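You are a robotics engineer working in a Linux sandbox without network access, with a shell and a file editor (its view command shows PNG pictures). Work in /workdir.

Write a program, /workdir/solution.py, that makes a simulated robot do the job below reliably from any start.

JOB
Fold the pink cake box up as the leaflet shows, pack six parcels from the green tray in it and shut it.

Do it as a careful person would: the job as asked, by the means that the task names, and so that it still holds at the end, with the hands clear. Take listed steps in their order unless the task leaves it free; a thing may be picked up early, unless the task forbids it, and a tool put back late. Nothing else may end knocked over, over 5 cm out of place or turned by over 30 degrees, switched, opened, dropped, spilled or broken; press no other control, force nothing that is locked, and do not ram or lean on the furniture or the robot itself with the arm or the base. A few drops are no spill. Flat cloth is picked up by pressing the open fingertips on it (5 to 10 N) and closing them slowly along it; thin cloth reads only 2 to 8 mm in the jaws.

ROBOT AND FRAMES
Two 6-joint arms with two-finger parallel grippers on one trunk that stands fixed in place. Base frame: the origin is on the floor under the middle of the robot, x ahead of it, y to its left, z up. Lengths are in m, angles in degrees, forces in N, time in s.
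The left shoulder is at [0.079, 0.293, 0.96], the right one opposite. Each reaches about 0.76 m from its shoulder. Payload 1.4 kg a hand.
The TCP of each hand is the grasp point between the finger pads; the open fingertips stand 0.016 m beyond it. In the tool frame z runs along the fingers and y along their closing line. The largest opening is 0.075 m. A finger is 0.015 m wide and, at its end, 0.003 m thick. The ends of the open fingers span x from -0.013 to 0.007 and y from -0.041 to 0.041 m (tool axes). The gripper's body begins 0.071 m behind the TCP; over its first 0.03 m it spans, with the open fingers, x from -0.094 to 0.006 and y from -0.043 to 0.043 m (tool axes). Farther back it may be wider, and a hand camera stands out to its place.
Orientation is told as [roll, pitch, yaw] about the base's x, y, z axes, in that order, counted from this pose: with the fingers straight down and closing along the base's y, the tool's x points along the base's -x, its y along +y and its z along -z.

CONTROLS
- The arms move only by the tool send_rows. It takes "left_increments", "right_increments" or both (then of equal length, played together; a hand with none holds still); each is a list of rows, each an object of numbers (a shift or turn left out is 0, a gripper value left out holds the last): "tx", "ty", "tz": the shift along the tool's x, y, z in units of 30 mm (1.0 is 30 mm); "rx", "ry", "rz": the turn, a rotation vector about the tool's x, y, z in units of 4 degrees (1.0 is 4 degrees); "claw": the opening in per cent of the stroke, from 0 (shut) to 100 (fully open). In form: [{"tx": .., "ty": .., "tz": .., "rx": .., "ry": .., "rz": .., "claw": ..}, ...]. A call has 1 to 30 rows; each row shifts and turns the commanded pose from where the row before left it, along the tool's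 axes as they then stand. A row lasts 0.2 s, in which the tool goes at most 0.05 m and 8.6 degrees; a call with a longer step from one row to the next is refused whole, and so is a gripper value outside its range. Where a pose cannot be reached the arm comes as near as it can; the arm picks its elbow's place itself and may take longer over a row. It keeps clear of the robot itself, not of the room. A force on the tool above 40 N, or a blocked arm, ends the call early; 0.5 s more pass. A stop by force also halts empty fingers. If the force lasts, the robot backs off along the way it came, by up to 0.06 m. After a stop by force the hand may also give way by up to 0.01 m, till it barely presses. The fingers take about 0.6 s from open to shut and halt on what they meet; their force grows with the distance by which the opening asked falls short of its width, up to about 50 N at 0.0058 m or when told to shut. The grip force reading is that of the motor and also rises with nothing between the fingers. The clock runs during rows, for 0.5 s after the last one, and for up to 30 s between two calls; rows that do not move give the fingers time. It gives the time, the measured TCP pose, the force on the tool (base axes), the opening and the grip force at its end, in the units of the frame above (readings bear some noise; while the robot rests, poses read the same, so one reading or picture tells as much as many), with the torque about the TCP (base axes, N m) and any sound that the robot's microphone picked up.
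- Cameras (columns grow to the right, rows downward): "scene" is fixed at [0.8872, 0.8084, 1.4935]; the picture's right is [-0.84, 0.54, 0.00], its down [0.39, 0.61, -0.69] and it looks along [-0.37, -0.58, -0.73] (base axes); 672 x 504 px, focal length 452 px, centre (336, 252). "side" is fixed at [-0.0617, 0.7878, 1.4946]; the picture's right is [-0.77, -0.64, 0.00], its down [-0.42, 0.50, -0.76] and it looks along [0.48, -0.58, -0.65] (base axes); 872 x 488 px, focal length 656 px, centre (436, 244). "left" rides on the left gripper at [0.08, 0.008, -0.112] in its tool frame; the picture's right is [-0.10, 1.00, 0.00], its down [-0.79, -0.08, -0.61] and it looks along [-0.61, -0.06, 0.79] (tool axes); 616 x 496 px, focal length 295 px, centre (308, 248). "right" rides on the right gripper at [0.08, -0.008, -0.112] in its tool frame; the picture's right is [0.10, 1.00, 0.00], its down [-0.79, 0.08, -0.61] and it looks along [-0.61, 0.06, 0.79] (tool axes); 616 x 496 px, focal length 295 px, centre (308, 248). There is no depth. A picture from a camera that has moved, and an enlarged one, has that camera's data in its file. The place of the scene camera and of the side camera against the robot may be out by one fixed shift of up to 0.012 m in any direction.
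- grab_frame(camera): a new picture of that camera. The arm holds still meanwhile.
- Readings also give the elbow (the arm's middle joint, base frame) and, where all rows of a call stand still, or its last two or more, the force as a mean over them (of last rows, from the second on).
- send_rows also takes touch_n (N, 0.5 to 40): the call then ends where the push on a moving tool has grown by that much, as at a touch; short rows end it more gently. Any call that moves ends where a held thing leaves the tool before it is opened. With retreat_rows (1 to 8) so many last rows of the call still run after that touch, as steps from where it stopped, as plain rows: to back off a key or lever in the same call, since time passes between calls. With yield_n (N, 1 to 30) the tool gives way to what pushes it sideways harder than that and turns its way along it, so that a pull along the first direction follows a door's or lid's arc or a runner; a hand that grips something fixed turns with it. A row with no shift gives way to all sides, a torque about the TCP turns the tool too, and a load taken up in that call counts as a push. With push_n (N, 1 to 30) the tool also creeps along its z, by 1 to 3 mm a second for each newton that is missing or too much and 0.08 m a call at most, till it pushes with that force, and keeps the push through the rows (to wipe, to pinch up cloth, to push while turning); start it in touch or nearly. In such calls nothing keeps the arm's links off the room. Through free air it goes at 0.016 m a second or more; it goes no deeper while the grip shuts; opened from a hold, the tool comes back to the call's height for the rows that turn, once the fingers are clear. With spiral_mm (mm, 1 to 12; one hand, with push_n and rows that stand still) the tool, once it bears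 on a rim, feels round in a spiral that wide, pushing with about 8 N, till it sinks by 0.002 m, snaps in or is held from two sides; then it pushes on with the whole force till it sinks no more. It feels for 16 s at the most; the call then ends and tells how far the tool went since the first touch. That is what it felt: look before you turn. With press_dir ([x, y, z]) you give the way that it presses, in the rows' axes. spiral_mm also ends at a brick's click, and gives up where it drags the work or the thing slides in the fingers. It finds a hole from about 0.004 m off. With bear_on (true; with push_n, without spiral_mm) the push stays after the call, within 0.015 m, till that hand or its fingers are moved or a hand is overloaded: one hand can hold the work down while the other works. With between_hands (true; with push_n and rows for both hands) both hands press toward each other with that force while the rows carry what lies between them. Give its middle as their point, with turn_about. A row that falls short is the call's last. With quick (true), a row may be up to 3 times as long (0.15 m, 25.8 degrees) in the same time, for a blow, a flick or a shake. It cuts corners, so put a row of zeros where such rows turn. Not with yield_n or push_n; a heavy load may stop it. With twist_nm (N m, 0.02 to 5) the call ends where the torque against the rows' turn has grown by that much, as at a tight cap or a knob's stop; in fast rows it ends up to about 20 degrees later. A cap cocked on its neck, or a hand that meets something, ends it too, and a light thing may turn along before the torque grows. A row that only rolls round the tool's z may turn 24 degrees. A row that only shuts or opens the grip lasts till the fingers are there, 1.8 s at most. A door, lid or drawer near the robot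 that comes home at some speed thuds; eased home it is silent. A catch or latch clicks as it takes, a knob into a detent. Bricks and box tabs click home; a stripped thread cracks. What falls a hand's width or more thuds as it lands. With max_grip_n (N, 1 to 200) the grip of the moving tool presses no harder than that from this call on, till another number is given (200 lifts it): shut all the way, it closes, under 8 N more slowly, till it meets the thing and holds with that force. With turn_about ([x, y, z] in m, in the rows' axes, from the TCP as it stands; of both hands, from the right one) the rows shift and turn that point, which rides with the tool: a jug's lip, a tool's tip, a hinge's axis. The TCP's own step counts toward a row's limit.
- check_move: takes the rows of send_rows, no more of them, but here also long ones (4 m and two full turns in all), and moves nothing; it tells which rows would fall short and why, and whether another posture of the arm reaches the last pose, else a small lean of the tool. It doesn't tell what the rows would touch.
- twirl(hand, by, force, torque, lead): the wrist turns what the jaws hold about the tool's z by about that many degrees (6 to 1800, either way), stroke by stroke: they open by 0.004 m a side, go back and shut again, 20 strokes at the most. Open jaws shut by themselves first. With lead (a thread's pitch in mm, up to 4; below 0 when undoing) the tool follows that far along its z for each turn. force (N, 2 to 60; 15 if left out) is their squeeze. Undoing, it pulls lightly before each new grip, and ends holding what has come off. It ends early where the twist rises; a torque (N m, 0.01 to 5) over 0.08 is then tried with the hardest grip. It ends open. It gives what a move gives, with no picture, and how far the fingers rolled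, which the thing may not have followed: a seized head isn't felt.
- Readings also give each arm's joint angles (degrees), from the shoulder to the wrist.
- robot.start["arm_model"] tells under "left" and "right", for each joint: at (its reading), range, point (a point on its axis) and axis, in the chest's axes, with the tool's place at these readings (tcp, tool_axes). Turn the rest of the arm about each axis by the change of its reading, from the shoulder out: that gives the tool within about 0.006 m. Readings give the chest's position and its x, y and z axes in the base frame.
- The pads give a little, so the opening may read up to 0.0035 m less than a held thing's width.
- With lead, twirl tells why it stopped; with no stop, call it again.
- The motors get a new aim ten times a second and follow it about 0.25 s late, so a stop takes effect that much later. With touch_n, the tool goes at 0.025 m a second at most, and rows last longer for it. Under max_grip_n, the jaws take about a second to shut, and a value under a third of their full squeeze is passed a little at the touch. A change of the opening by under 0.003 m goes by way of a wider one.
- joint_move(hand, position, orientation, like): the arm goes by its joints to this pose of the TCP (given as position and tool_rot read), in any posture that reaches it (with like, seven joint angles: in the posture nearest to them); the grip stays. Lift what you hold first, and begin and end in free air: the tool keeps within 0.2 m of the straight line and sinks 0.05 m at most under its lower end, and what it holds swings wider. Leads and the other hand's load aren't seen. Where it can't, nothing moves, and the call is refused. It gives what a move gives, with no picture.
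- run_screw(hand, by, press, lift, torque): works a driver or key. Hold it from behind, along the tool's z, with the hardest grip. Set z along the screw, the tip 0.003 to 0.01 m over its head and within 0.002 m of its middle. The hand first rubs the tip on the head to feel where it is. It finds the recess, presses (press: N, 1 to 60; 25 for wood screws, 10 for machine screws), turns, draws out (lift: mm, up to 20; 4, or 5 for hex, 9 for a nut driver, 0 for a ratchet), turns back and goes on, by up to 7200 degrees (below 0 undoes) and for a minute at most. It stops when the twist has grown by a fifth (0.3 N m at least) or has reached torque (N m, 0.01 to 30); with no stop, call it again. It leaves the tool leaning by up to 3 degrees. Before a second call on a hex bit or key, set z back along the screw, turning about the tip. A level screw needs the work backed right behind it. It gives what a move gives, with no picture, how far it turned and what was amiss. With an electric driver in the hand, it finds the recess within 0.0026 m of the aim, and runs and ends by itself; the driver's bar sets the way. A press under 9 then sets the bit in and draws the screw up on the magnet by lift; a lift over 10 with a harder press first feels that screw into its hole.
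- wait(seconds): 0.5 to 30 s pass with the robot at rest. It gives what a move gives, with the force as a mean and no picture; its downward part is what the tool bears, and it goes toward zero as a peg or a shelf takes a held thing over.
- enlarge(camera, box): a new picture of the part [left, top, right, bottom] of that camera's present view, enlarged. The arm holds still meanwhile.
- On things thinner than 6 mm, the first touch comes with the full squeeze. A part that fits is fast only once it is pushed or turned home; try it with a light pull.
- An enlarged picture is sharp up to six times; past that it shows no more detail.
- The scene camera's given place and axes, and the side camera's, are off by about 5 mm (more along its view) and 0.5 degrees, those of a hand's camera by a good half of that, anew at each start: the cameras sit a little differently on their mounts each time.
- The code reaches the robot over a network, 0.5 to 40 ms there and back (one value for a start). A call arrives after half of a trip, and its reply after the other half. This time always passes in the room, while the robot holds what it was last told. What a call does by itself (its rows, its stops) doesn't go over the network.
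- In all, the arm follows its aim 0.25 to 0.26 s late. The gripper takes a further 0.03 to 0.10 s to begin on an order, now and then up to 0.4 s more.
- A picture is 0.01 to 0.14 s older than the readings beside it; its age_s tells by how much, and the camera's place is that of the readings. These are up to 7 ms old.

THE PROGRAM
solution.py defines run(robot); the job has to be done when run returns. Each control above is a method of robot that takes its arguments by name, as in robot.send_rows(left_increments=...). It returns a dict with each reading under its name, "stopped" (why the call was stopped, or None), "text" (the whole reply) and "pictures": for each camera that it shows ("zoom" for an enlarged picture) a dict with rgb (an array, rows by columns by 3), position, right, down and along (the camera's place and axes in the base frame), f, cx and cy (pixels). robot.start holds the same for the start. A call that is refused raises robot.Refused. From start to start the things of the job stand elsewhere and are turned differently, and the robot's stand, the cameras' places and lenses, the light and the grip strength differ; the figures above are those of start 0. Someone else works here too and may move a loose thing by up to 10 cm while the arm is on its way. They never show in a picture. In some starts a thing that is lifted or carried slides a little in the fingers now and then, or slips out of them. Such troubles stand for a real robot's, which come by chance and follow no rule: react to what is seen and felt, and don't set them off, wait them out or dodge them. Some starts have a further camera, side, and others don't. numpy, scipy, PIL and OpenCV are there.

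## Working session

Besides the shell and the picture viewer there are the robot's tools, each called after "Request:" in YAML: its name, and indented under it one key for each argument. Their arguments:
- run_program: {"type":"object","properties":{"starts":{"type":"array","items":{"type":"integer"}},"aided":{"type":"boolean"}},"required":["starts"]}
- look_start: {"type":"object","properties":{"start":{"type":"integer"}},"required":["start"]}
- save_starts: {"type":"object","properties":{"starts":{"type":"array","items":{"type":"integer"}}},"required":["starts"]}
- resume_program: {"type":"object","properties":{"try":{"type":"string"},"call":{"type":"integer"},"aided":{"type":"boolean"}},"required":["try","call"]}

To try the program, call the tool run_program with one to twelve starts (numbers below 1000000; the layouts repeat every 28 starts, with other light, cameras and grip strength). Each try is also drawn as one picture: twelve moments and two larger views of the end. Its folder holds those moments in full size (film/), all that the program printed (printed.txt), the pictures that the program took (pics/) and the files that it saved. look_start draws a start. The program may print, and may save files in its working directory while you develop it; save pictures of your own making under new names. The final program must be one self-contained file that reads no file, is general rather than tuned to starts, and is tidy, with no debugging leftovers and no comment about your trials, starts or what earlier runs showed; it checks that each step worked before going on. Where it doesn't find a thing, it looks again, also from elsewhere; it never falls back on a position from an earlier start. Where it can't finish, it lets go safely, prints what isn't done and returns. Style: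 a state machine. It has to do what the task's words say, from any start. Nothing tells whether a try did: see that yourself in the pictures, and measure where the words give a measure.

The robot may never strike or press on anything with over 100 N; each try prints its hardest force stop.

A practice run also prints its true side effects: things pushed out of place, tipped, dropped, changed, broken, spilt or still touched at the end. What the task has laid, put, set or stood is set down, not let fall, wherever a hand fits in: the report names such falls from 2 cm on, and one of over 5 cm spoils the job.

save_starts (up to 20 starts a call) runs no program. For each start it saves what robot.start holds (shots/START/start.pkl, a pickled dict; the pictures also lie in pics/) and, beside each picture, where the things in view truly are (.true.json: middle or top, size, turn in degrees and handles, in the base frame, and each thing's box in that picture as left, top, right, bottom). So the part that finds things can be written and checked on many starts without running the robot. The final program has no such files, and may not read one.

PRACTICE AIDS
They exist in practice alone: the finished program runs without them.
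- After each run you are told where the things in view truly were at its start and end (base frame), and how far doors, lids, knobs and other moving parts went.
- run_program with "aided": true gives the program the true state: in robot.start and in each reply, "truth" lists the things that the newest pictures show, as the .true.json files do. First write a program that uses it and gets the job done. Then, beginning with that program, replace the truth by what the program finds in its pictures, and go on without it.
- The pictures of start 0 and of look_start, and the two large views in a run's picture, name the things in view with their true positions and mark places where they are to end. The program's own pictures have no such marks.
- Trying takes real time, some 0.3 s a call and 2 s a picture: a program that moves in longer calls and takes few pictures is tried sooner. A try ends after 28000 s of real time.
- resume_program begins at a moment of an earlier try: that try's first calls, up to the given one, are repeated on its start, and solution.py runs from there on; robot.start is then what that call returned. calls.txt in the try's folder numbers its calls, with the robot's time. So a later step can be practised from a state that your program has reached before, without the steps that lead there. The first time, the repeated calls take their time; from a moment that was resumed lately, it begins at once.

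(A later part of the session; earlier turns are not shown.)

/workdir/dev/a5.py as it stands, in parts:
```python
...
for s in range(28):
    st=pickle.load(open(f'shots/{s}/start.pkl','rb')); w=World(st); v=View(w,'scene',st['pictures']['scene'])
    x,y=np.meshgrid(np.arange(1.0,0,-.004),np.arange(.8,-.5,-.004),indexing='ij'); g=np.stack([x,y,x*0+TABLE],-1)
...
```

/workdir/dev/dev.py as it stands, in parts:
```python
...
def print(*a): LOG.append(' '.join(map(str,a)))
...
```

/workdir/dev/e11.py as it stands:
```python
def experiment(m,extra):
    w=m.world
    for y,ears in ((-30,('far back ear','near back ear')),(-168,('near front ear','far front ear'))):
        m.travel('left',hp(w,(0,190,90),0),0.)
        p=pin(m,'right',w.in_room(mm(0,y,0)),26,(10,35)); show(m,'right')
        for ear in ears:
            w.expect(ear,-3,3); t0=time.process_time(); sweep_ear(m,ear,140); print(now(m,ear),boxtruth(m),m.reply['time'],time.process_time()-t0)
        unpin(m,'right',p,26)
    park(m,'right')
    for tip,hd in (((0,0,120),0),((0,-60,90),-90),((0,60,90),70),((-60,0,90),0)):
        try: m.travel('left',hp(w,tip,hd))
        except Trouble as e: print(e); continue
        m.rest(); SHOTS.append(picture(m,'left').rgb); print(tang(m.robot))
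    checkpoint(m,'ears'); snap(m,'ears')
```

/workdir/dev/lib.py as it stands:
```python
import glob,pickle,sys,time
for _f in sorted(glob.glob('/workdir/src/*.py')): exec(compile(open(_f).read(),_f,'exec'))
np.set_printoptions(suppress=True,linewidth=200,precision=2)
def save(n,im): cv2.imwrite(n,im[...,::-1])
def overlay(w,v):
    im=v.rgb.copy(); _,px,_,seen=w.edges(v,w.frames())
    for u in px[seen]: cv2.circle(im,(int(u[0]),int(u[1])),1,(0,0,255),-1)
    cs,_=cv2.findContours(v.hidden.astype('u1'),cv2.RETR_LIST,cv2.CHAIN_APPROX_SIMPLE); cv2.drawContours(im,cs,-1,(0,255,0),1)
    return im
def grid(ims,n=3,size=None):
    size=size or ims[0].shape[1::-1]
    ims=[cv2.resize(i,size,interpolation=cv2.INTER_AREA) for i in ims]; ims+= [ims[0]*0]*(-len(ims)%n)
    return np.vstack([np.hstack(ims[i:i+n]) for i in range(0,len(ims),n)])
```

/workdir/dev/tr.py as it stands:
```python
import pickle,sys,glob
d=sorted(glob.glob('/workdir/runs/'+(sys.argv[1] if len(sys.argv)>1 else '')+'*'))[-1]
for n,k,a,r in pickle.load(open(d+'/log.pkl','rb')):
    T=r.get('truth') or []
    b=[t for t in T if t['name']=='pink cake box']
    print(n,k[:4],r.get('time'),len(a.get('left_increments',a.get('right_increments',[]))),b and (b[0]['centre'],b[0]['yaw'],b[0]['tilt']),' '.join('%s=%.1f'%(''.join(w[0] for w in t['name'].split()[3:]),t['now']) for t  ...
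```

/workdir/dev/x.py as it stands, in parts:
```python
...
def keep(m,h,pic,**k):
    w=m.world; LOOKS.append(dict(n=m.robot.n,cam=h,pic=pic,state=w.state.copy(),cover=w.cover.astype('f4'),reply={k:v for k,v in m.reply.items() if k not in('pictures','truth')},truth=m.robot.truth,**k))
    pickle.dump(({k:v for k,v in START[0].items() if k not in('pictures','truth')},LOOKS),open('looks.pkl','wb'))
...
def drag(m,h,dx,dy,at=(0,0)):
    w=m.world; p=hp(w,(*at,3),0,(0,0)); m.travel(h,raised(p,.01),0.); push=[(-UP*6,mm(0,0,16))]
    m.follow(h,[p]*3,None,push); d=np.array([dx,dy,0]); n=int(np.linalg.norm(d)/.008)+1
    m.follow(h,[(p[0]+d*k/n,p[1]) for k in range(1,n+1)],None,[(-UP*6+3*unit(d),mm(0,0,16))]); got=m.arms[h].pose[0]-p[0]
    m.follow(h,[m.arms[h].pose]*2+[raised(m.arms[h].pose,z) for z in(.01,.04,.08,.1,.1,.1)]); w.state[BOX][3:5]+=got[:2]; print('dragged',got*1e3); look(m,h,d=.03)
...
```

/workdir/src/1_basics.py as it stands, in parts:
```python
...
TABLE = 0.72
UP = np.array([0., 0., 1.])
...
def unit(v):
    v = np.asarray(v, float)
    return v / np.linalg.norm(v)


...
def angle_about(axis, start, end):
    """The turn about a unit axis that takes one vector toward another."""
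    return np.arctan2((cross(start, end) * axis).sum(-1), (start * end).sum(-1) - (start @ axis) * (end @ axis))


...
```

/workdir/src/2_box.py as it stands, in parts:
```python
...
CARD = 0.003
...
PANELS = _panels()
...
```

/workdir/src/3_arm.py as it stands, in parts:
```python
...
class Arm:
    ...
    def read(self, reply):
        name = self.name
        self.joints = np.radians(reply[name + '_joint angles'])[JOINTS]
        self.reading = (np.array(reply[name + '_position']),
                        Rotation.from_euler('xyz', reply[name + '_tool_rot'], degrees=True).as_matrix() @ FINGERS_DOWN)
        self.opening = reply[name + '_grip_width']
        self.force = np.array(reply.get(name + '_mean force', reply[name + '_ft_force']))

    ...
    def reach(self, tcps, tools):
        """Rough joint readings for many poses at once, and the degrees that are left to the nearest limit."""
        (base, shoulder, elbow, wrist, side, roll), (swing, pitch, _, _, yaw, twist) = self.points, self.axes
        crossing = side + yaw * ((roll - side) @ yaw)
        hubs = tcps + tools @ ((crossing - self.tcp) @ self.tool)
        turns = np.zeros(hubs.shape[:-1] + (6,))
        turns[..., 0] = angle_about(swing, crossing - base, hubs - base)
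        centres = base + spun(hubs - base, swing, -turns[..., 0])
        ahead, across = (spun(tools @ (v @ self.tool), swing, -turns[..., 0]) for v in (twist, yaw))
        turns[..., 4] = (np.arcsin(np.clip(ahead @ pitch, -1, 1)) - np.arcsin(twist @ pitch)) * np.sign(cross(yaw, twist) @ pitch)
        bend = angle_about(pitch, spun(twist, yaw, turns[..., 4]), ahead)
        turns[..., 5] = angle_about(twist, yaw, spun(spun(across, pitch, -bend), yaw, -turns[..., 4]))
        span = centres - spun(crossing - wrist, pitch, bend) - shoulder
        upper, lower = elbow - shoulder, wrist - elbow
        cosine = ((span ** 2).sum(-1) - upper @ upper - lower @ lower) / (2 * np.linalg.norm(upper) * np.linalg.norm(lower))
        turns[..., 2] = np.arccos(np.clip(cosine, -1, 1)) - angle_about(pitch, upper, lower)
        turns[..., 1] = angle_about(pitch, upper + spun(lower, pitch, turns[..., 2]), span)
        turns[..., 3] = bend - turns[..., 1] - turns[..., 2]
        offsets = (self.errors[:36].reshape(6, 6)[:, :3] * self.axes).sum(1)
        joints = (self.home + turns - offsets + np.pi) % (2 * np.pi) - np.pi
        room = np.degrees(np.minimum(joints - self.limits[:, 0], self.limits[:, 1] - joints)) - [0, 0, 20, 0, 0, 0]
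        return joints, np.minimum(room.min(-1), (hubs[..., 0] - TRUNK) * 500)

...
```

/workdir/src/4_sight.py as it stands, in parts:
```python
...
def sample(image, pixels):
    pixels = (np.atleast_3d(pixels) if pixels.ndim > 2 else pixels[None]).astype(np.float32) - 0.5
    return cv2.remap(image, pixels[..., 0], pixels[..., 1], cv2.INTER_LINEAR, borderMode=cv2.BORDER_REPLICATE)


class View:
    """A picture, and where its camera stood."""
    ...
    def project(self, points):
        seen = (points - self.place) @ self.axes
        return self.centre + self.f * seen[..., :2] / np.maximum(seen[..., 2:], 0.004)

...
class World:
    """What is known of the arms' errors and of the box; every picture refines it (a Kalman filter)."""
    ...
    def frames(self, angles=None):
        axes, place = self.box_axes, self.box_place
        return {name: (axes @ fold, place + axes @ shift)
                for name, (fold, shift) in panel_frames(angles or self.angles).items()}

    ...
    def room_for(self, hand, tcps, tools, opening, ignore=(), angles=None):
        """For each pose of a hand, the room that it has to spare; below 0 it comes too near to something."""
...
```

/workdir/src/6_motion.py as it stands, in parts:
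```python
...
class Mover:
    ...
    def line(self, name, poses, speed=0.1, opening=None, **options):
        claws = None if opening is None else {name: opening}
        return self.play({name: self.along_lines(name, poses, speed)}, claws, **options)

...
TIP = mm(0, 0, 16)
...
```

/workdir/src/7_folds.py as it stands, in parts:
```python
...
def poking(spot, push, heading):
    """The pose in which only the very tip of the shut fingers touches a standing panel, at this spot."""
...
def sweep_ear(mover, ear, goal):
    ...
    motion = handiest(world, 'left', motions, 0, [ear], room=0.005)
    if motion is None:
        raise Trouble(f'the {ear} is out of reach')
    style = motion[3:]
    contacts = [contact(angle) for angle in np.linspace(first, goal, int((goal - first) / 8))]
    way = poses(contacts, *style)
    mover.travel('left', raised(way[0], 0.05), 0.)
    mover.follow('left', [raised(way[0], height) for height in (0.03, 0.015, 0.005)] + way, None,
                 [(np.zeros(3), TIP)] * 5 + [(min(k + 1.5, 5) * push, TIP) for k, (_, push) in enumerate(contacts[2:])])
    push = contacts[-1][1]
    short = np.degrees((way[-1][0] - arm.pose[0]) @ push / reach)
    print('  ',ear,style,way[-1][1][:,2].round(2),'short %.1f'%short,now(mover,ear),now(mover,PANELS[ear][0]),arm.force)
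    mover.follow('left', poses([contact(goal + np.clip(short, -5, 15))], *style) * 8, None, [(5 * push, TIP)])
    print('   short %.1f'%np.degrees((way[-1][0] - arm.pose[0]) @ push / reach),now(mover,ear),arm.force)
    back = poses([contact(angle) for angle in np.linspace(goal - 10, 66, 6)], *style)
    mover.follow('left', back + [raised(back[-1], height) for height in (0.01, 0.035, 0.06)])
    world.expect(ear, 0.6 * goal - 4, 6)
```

```bash
cd /workdir && python3 dev/tr.py 034 | cut -c1-200; cat > /tmp/t3.py <<'E'
exec(open('/workdir/dev/lib.py').read())
d=pickle.loads(pickle.load(open('runs/029_start18/checks.pkl','rb'))['far']); w=World(d['start']); w.state[:]=d['state']
L=pickle.load(open('runs/034_start18/log.pkl','rb'))
for a in w.arms.values(): a.read(L[-1][3])
ear='near back ear'; reach=.044; _, hinge, out, outline = PANELS[ear]
side, first = np.sign(outline[0, 0]), -17; goal=140
spot = hinge + reach * out + [0.1 * side, 0, -CARD / 2]
def contact(angle):
    fold, shift = w.frames({**w.angles, ear: angle})[ear]
    return np.r_[(fold @ spot + shift)[:2], max((fold @ spot + shift)[2] + 0.003, TABLE + 0.009)], unit(fold[:, 2] * [1, 1, 0])
def poses(contacts, heading, follow):
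    return [poking(point, push, heading + follow * np.degrees(angle_about(UP, middle, push))) for point, push in contacts]
middle, samples = contact(70)[1], [contact(angle) for angle in np.linspace(first, goal, 6)]
for heading, follow in product(range(-180, 180, 30), (0, 0.7)):
    tcps, tools = map(np.array, zip(*poses(samples, heading, follow)))
    print(heading,follow,w.arms['left'].reach(tcps,tools)[1].round(),(w.room_for('left',tcps,tools,0,[ear])*1e3).round(),np.degrees(np.arccos(-tools[:,2,2])).round())
E
python3 /tmp/t3.py
```

```text
137 send 276.9 16 ([0.401, 0.155, 0.721], 2.0, 0) lbe=0.6 rbe=-5.8 rs=84.6 [0.394, 0.3473, 0.8219]
138 send 281.6 20 ([0.401, 0.155, 0.721], 2.0, 0) rs=84.6 ls=82.8 rfe=-5.9 [0.3933, 0.3471, 0.8218]
139 send 283.1 5 ([0.401, 0.155, 0.721], 2.0, 0) rs=84.6 ls=82.8 rfe=-5.9 [0.3933, 0.3471, 0.8218]
140 send 285.6 9 ([0.401, 0.155, 0.721], 2.0, 0) rbe=-5.8 rs=84.6 ls=82.8 rfe=-5.9 [0.5125, 0.2807, 0.794]
141 send 290.5 22 ([0.401, 0.155, 0.721], 2.0, 0) rbe=143.9 rs=79.7 ls=82.8 rfe=-5.9 [0.4575, 0.2092, 0.7541]
142 send 292.6 8 ([0.401, 0.155, 0.721], 2.0, 0) rbe=156.1 rs=75.4 ls=82.8 rfe=-5.9 [0.4697, 0.2122, 0.7598]
143 send 295.0 9 ([0.401, 0.155, 0.721], 2.0, 0) rbe=85.5 rs=75.4 ls=82.8 rfe=-5.9 [0.4612, 0.2672, 0.8064]
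-180 0 [-49. -59. -60. -59. -53. -50.] [ 7.  9. 11. 14. 14. -2.] [11. 10. 15. 18. 31. 45.]
-180 0.7 [ -8. -12. -44. -53. -32. -14.] [ 6.  9. 12. 14. 14. -2.] [15. 16. 17. 18. 19. 19.]
-150 0 [-13. -22. -29. -38. -50. -43.] [ 7.  9. 12. 14. 13. -9.] [ 9. 15. 18. 30. 45. 49.]
-150 0.7 [ -5.  -9.  -9. -41. -55. -35.] [ 7.  4.  6. 12. 14. 12.] [18. 19. 19. 27. 33. 38.]
-120 0 [ -8. -10. -10. -15. -21. -11.] [ 6.  9. 10. 13.  3.  2.] [15. 18. 29. 44. 49. 49.]
-120 0.7 [ -8. -19. -14. -19. -47. -61.] [ 2.  8. 12. 13. 12. -5.] [28. 34. 39. 43. 46. 47.]
-90 0 [ -5. -15. -15.  12.  11.  24.] [ 7.  5. 11.  3.  3. -3.] [18. 28. 44. 49. 49. 44.]
-90 0.7 [ -16. -202.  -14.    9.  -17.  -31.] [6. 8. 8. 4. 3. 4.] [43. 46. 48. 49. 49. 48.]
-60 0 [ -7. -24. -12.  18.  44.  39.] [  2.   8.   2.   3.  13. -15.] [27. 43. 49. 49. 44. 29.]
-60 0.7 [ -21. -202.   -9.   17.   15.    2.] [-3. -1.  5.  3.  4.  3.] [49. 49. 48. 49. 49. 48.]
-30 0 [ -16. -201.   -7.   23.   42.   48.] [  6.  -1.   1.  13.  14. -25.] [43. 49. 49. 44. 29. 18.]
-30 0.7 [-201.  -24.   -4.   22.   45.   29.] [-4.  0.  8. 12. 13. -4.] [49. 49. 48. 46. 43. 39.]
0 0 [-21. -25.  -1.  26.  40.  46.] [-3. -1. 11. 14. 14. 10.] [49. 49. 45. 30. 18. 15.]
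0 0.7 [-199.  -20.    2.   25.   42.   47.] [  6.   8.  12.  14.  14. -21.] [45. 42. 38. 33. 27. 20.]
30 0 [-201.  -22.    6.   27.   37.   39.] [-3.  8. 12. 14. 13. 11.] [49. 45. 31. 18. 15. 10.]
30 0.7 [-24.  -9.  12.  27.  40.  48.] [  7.  10.  13.  14.  13. -15.] [32. 26. 19. 19. 18. 17.]
60 0 [-199.  -13.   10.   24.   31.   35.] [ 6.  9. 12. 13. 13. 11.] [46. 32. 19. 15. 10. 11.]
60 0.7 [-17.  -7.   9.  24.  37.  44.] [ 7.  9. 12. 13. 13. 11.] [19. 18. 17. 16. 15. 13.]
90 0 [-25.  -6.   7.  19.  26.  28.] [ 7.  9. 11. 13. 13. -5.] [33. 19. 16. 10. 10. 16.]
90 0.7 [-39.  -9.   6.  20.  30.  36.] [ 6.  9. 11. 13. 13. 12.] [16. 15. 13. 11.  9.  7.]
120 0 [-17.  -9.   5.   5.   3.  -2.] [ 7.  9. 11. 13. 13. -5.] [19. 16. 10. 10. 16. 19.]
120 0.7 [-48. -39. -13.   9.  25.  34.] [ 7.  9. 12. 13. 13. 11.] [11.  9.  7.  9. 11. 13.]
150 0 [-38. -28. -26. -25. -28. -27.] [ 6.  9. 12. 13. 14. 12.] [16. 11. 10. 15. 19. 32.]
150 0.7 [-12. -48. -45. -20.   0.  17.] [ 7.  9. 11. 13. 13. -5.] [ 9. 11. 13. 15. 16. 17.]
```

```bash
cd /workdir
cat >> /tmp/t3.py <<'E'
a=w.arms['left']; print(np.degrees(a.limits).T, a.points)
for h,f in((60,.7),(90,.7),(120,0),(90,0)):
    tcps, tools = map(np.array, zip(*poses(samples, h, f))); print(tcps[:2],np.degrees(a.reach(tcps,tools)[0][:3]).round())
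E
python3 /tmp/t3.py | tail -26
```

```text
120 0.7 [-48. -39. -13.   9.  25.  34.] [ 7.  9. 12. 13. 13. 11.] [11.  9.  7.  9. 11. 13.]
150 0 [-38. -28. -26. -25. -28. -27.] [ 6.  9. 12. 13. 14. 12.] [16. 11. 10. 15. 19. 32.]
150 0.7 [-12. -48. -45. -20.   0.  17.] [ 7.  9. 11. 13. 13. -5.] [ 9. 11. 13. 15. 16. 17.]
[[-148.  -88.    2.  -88.    2. -118.]
 [ 173.  118.  175.   88.  178.  118.]] [[ 0.06  0.3   0.92]
 [ 0.07  0.28  0.96]
 [ 0.15  0.19  1.19]
 [ 0.32 -0.    1.17]
 [ 0.34 -0.03  1.1 ]
 [ 0.32 -0.    1.07]]
[[0.27 0.27 0.75]
 [0.29 0.28 0.75]] [[  2.  11. 172. -22.  96. 121.]
 [-11.  16. 162. -16.  82.  87.]
 [-13.  22. 146.   0.  74.  64.]]
[[0.27 0.27 0.75]
 [0.29 0.28 0.75]] [[  9.  12. 173. -20.  96. 157.]
 [ -8.  14. 164. -14.  84. 120.]
 [-11.  20. 149.   2.  78.  95.]]
[[0.27 0.27 0.75]
 [0.29 0.28 0.75]] [[  2.  11. 172. -21.  96. 120.]
 [-10.  15. 164. -15.  83. 110.]
 [ -9.  19. 150.   3.  80. 110.]]
[[0.27 0.27 0.75]
 [0.3  0.28 0.75]] [[  7.  20. 180. -52. 103.  92.]
 [-11.  16. 161. -15.  81.  78.]
 [-13.  21. 148.   0.  76.  77.]]
```

```bash
cd /workdir && python3 - <<'E'
s=open('src/3_arm.py').read()
s=s.replace("np.degrees(np.minimum(joints - self.limits[:, 0], self.limits[:, 1] - joints)) - [0, 0, 20, 0, 0, 0]","np.minimum(np.degrees(joints - self.limits[:, 0]) - [0, 0, 20, 0, 0, 0], np.degrees(self.limits[:, 1] - joints) - [0, 0, 8, 0, 0, 0])")
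open('src/3_arm.py','w').write(s)
s=open('src/7_folds.py').read()
s=s.replace("""        return np.r_[(fold @ spot + shift)[:2], max((fold @ spot + shift)[2] + 0.003, TABLE + 0.009)], unit(fold[:, 2] * [1, 1, 0])
""","""        point = fold @ spot + shift + np.interp(angle, [50, goal], [0.006, 0.001]) * UP
        return np.r_[point[:2], max(point[2], TABLE + 0.008)], unit(fold[:, 2] * [1, 1, 0])
""").replace("(min(k + 1.5, 5) * push","(min(k + 1, 3) * push").replace("[(5 * push, TIP)]","[(3 * push, TIP)]").replace("np.clip(short, -5, 15)","np.clip(short, 0, 15)")
open('src/7_folds.py','w').write(s)
s=open('dev/e11.py').read()
s=s.replace("    w=m.world\n","    w=m.world\n    drag(m,'left',.05,0.0)\n",1)
open('dev/e11.py','w').write(s)
E
./b e11 029_start18 far
```

```text
resume call 136
```

Request:
resume_program:
  try: "029_start18"
  call: 136
  aided: true

```text
start 18: the program ran to its end; ended at 291 s after 8 calls; force stops 0; side effects: cake box is still touched; picture: runs/035_start18/film.png
truly, at the start (base frame, m): pink cake box middle [0.433, 0.112, 0.721], turned 5.0 degrees; parcel middle [0.474, -0.32, 0.733], turned 89.0 degrees; pink cake box inside top [0.433, 0.114, 0.723], turned 5.0 degrees; parcel middle [0.481, -0.227, 0.733], turned 82.0 degrees; parcel middle [0.396, -0.315, 0.733], turned 84.0 degrees; parcel middle [0.403, -0.221, 0.733], turned 91.0 degrees; parcel middle [0.318, -0.309, 0.733], turned 88.0 degrees; parcel middle [0.325, -0.215, 0.733], turned 83.0 degrees; pink cake box left front ear middle [0.324, -0.01, 0.721], turned to -0.0 degrees (shut 90.0, open 0.0); pink cake box left side middle [0.315, 0.102, 0.721], turned to 0.0 degrees (shut 90.0, open 0.0); pink cake box front wall middle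 [0.443, 0.001, 0.721], turned to -0.0 degrees (shut 90.0, open 0.0); pink cake box wall top middle [0.445, -0.026, 0.721], turned to -0.0 degrees (shut 90.0, open 0.0); pink cake box inner wall middle [0.448, -0.054, 0.721], turned to -0.0 degrees (shut 90.0, open 0.0); pink cake box left back ear middle [0.305, 0.212, 0.721], turned to 0.0 degrees (shut 90.0, open 0.0); green tray middle [0.399, -0.268, 0.726], turned 86.0 degrees; pink cake box back wall middle [0.424, 0.223, 0.721], turned to -0.0 degrees (shut 90.0, open 0.0)
truly, at the end (base frame, m): pink cake box middle [0.438, 0.151, 0.721], turned 4.0 degrees; parcel middle [0.474, -0.32, 0.733], turned 89.0 degrees; pink cake box inside top [0.438, 0.153, 0.723], turned 4.0 degrees; parcel middle [0.481, -0.227, 0.733], turned 82.0 degrees; parcel middle [0.396, -0.315, 0.733], turned 84.0 degrees; parcel middle [0.403, -0.221, 0.733], turned 91.0 degrees; parcel middle [0.318, -0.309, 0.733], turned 88.0 degrees; parcel middle [0.325, -0.215, 0.733], turned 83.0 degrees; pink cake box front wall middle [0.446, 0.04, 0.722], turned to 0.1 degrees (shut 90.0, open 0.0); pink cake box wall top middle [0.448, 0.012, 0.722], turned to -0.1 degrees (shut 90.0, open 0.0); pink cake box right side middle [0.535, 0.158, 0.746], turned to 84.2 degrees (shut 90.0, open 0.0); pink cake box lid middle [0.422, 0.368, 0.721], turned to -0.0 degrees (shut 90.0, open 0.0); pink cake box left side middle [0.341, 0.144, 0.746], turned to 82.8 degrees (shut 90.0, open 0.0); pink cake box left front ear middle [0.349, 0.032, 0.746], turned to 0.5 degrees (shut 90.0, open 0.0); pink cake box right front ear middle [0.546, 0.046, 0.746], turned to -5.9 degrees (shut 90.0, open 0.0); pink cake box inner wall middle [0.45, -0.015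, 0.722], turned to -0.1 degrees (shut 90.0, open 0.0)
truly, parts that move: pink cake box left front ear turns from 90 (shut) to 0 (open) degrees: -0 at the start, -0 to 0.5 on the way, 0.5 at the end; pink cake box left side turns from 90 (shut) to 0 (open) degrees: 0 at the start, 0 to 82.8 on the way, 82.8 at the end; pink cake box front wall turns from 90 (shut) to 0 (open) degrees: -0 at the start, -0 to 0.3 on the way, 0.1 at the end; pink cake box wall top turns from 90 (shut) to 0 (open) degrees: -0 at the start, -0.1 to -0 on the way, -0.1 at the end; pink cake box inner wall turns from 90 (shut) to 0 (open) degrees: -0 at the start, -0.1 to -0 on the way, -0.1 at the end; pink cake box left back ear turns from 90 (shut) to 0 (open) degrees: 0 at the start, 0 to 0.6 on the way, 0.6 at the end; pink cake box back wall turns from 90 (shut) to 0 (open) degrees: -0 at the start, -0 to -0 on the way, 0 at the end; pink cake box right side turns from 90 (shut) to 0 (open) degrees: 84.6 at the start, 84.2 to 84.6 on the way, 84.2 at the end
```

```bash
cd /workdir && W=400 ./p
```

```text
/workdir/runs/035_start18
dragged [48.12 -1.83 -0.22]
141 fit 0.56 255 [432.5 151.4] 4.4 [([0.438, 0.151], 4.0)] {}
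   144 r  tip [ -6.6 -34.2  -5.3] err [ 8.5 32.6 34.9] [10.2  0.3 -0. ] F [ 1.1 -0.2 27.6] w 0.0 39.4
    try: experiment(m,extra)
  File "solution.py", line 1228, in experiment
    w.expect(ear,-3,3); t0=time.process_time(); sweep_ear(m,ear,140); print(now(m,ear),boxtruth(m),m.reply['time'],time.process_time()-t0)
  File "solution.py", line 1096, in sweep_ear
    raise Trouble(f'the {ear} is out of reach')
<run_path>.Trouble: the far back ear is out of reach
```

```bash
cd /workdir && cat > /tmp/t4.py <<'E'
exec(open('/workdir/dev/lib.py').read())
import json
ims=[]
for s in range(28):
    st=pickle.load(open(f'shots/{s}/start.pkl','rb')); w=World(st); v=View(w,'scene',st['pictures']['scene'])
    x,y=np.meshgrid(np.arange(0.0,1.0,.004),np.arange(-.65,.85,.004),indexing='ij'); g=np.stack([x,y,x*0+TABLE],-1)
    im=np.ascontiguousarray(sample(v.rgb,v.project(g))[::-1,::-1])
    for xx in np.arange(.1,1,.1): cv2.line(im,(0,int((1-xx)/.004)),(8,int((1-xx)/.004)),(255,255,0),1)
    for yy in(.293,-.293): cv2.circle(im,(int((.85-yy)/.004),int((1-.079)/.004)),3,(255,0,0),-1)
    cv2.putText(im,str(s),(10,20),0,.6,(255,255,0),2); ims.append(im)
    T={}
    for f in glob.glob(f'shots/{s}/pics/*.true.json'):
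        d=json.load(open(f)); d=d if isinstance(d,list) else d.get('things',d)
        for t in d:
            if t['name'] in('pink cake box','green tray','box leaflet'): T[t['name'][-4:]]=(t['centre'][:2],t.get('yaw'))
    print(s,T.get(' box'),T.get('tray'),T.get('flet'))
save('pics/a.png',grid(ims,5))
E
python3 /tmp/t4.py
```

```text
0 ([0.498, 0.286], -14.0) None None
1 ([0.459, 0.176], -11.0) ([0.442, -0.198], -147.0) None
2 ([0.454, 0.184], -11.0) ([0.42, -0.148], -108.0) None
3 ([0.398, 0.195], 12.0) ([0.412, -0.172], 109.0) None
4 ([0.453, 0.014], -5.0) None None
5 ([0.504, 0.245], 14.0) ([0.519, -0.115], -16.0) None
6 ([0.482, 0.17], -11.0) ([0.363, -0.282], -20.0) None
7 ([0.383, 0.287], 20.0) None None
8 ([0.491, 0.158], 8.0) None None
9 ([0.481, 0.121], 20.0) None None
10 ([0.439, 0.249], 8.0) None None
11 ([0.465, 0.177], 7.0) ([0.442, -0.221], 179.0) None
12 ([0.479, 0.197], 22.0) ([0.48, -0.211], -47.0) None
13 ([0.495, 0.188], 33.0) None None
14 ([0.518, 0.198], 15.0) None None
15 ([0.492, 0.197], 3.0) ([0.415, -0.198], 119.0) None
16 ([0.401, 0.187], -23.0) ([0.464, -0.208], -139.0) None
17 ([0.433, 0.171], 10.0) ([0.477, -0.205], 56.0) None
18 ([0.433, 0.112], 5.0) ([0.399, -0.268], 86.0) None
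19 ([0.469, 0.139], -3.0) ([0.52, -0.257], 39.0) None
20 ([0.45, 0.181], 6.0) ([0.449, -0.196], -129.0) None
21 ([0.451, 0.208], -28.0) None None
22 ([0.524, 0.177], -20.0) None None
23 ([0.549, 0.25], 37.0) ([0.622, -0.097], -87.0) None
24 ([0.459, 0.185], -6.0) ([0.493, -0.247], 35.0) None
25 ([0.396, 0.288], 9.0) None None
26 ([0.505, 0.315], -27.0) None None
27 ([0.436, 0.223], 6.0) ([0.471, -0.169], -158.0) None
```

View /workdir/pics/a.png

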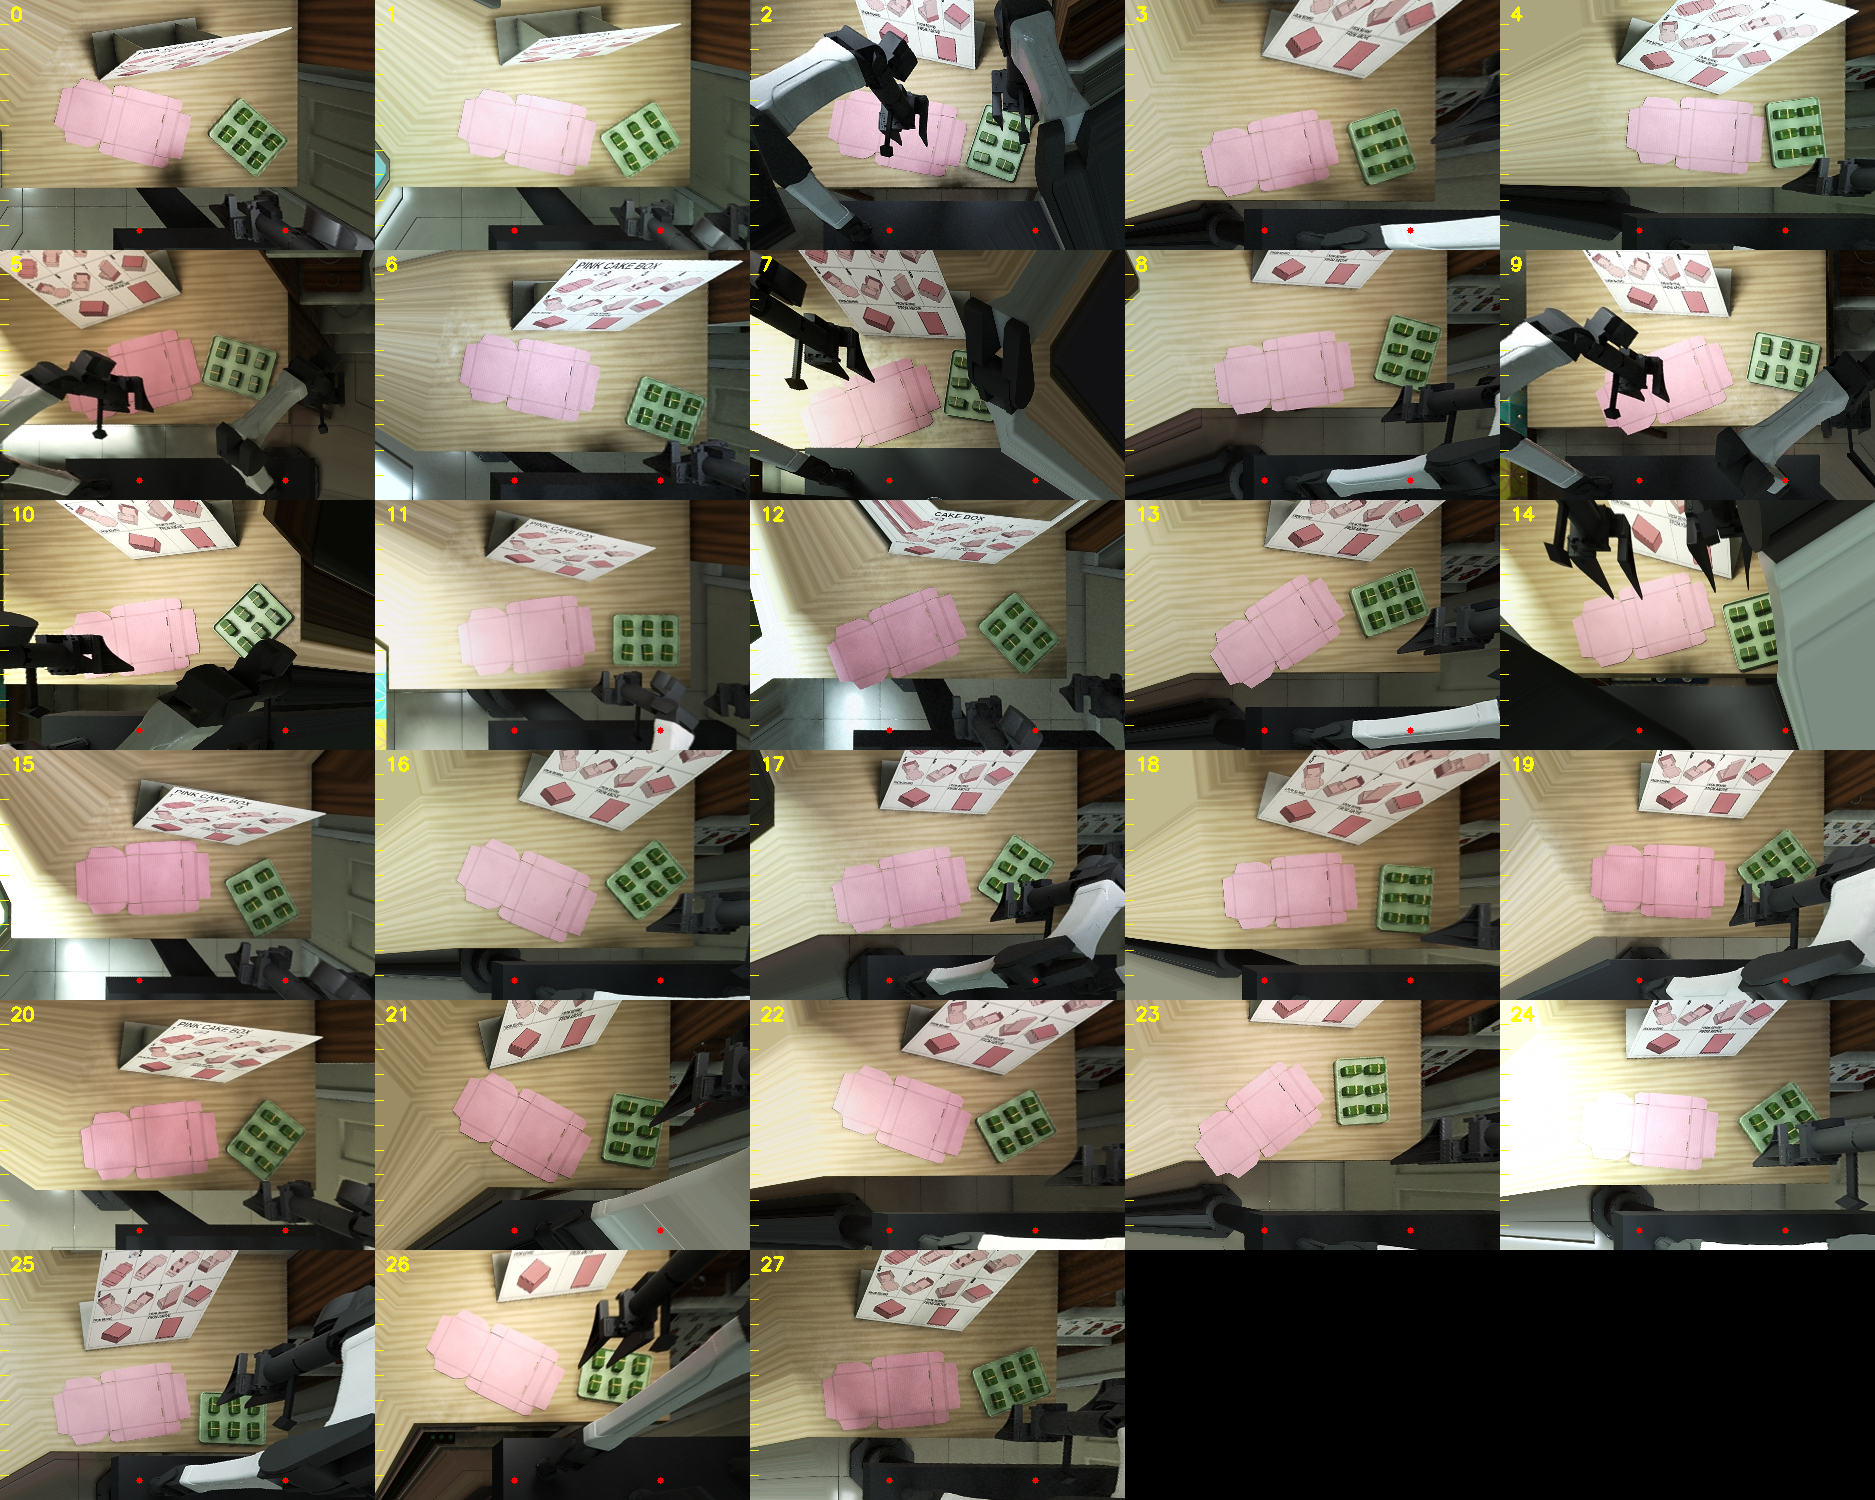

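```bash
cd /workdir; wc -l src/* dev/*
```

```text
    61 src/1_basics.py
    91 src/2_box.py
   194 src/3_arm.py
   358 src/4_sight.py
   196 src/6_motion.py
   210 src/7_folds.py
    25 dev/a1.py
    35 dev/a2.py
    19 dev/a3.py
    10 dev/a4.py
    19 dev/a5.py
    33 dev/a6.py
    74 dev/base.py
    47 dev/common.py
    63 dev/dev.py
    19 dev/e1.py
    20 dev/e10.py
    15 dev/e11.py
    31 dev/e2.py
    18 dev/e3.py
    10 dev/e4.py
    26 dev/e5.py
    39 dev/e6.py
    15 dev/e7.py
    14 dev/e8.py
     4 dev/e9.py
    42 dev/fit0.py
    13 dev/lib.py
    82 dev/model.py
     6 dev/tr.py
    62 dev/x.py
  1851 total
```

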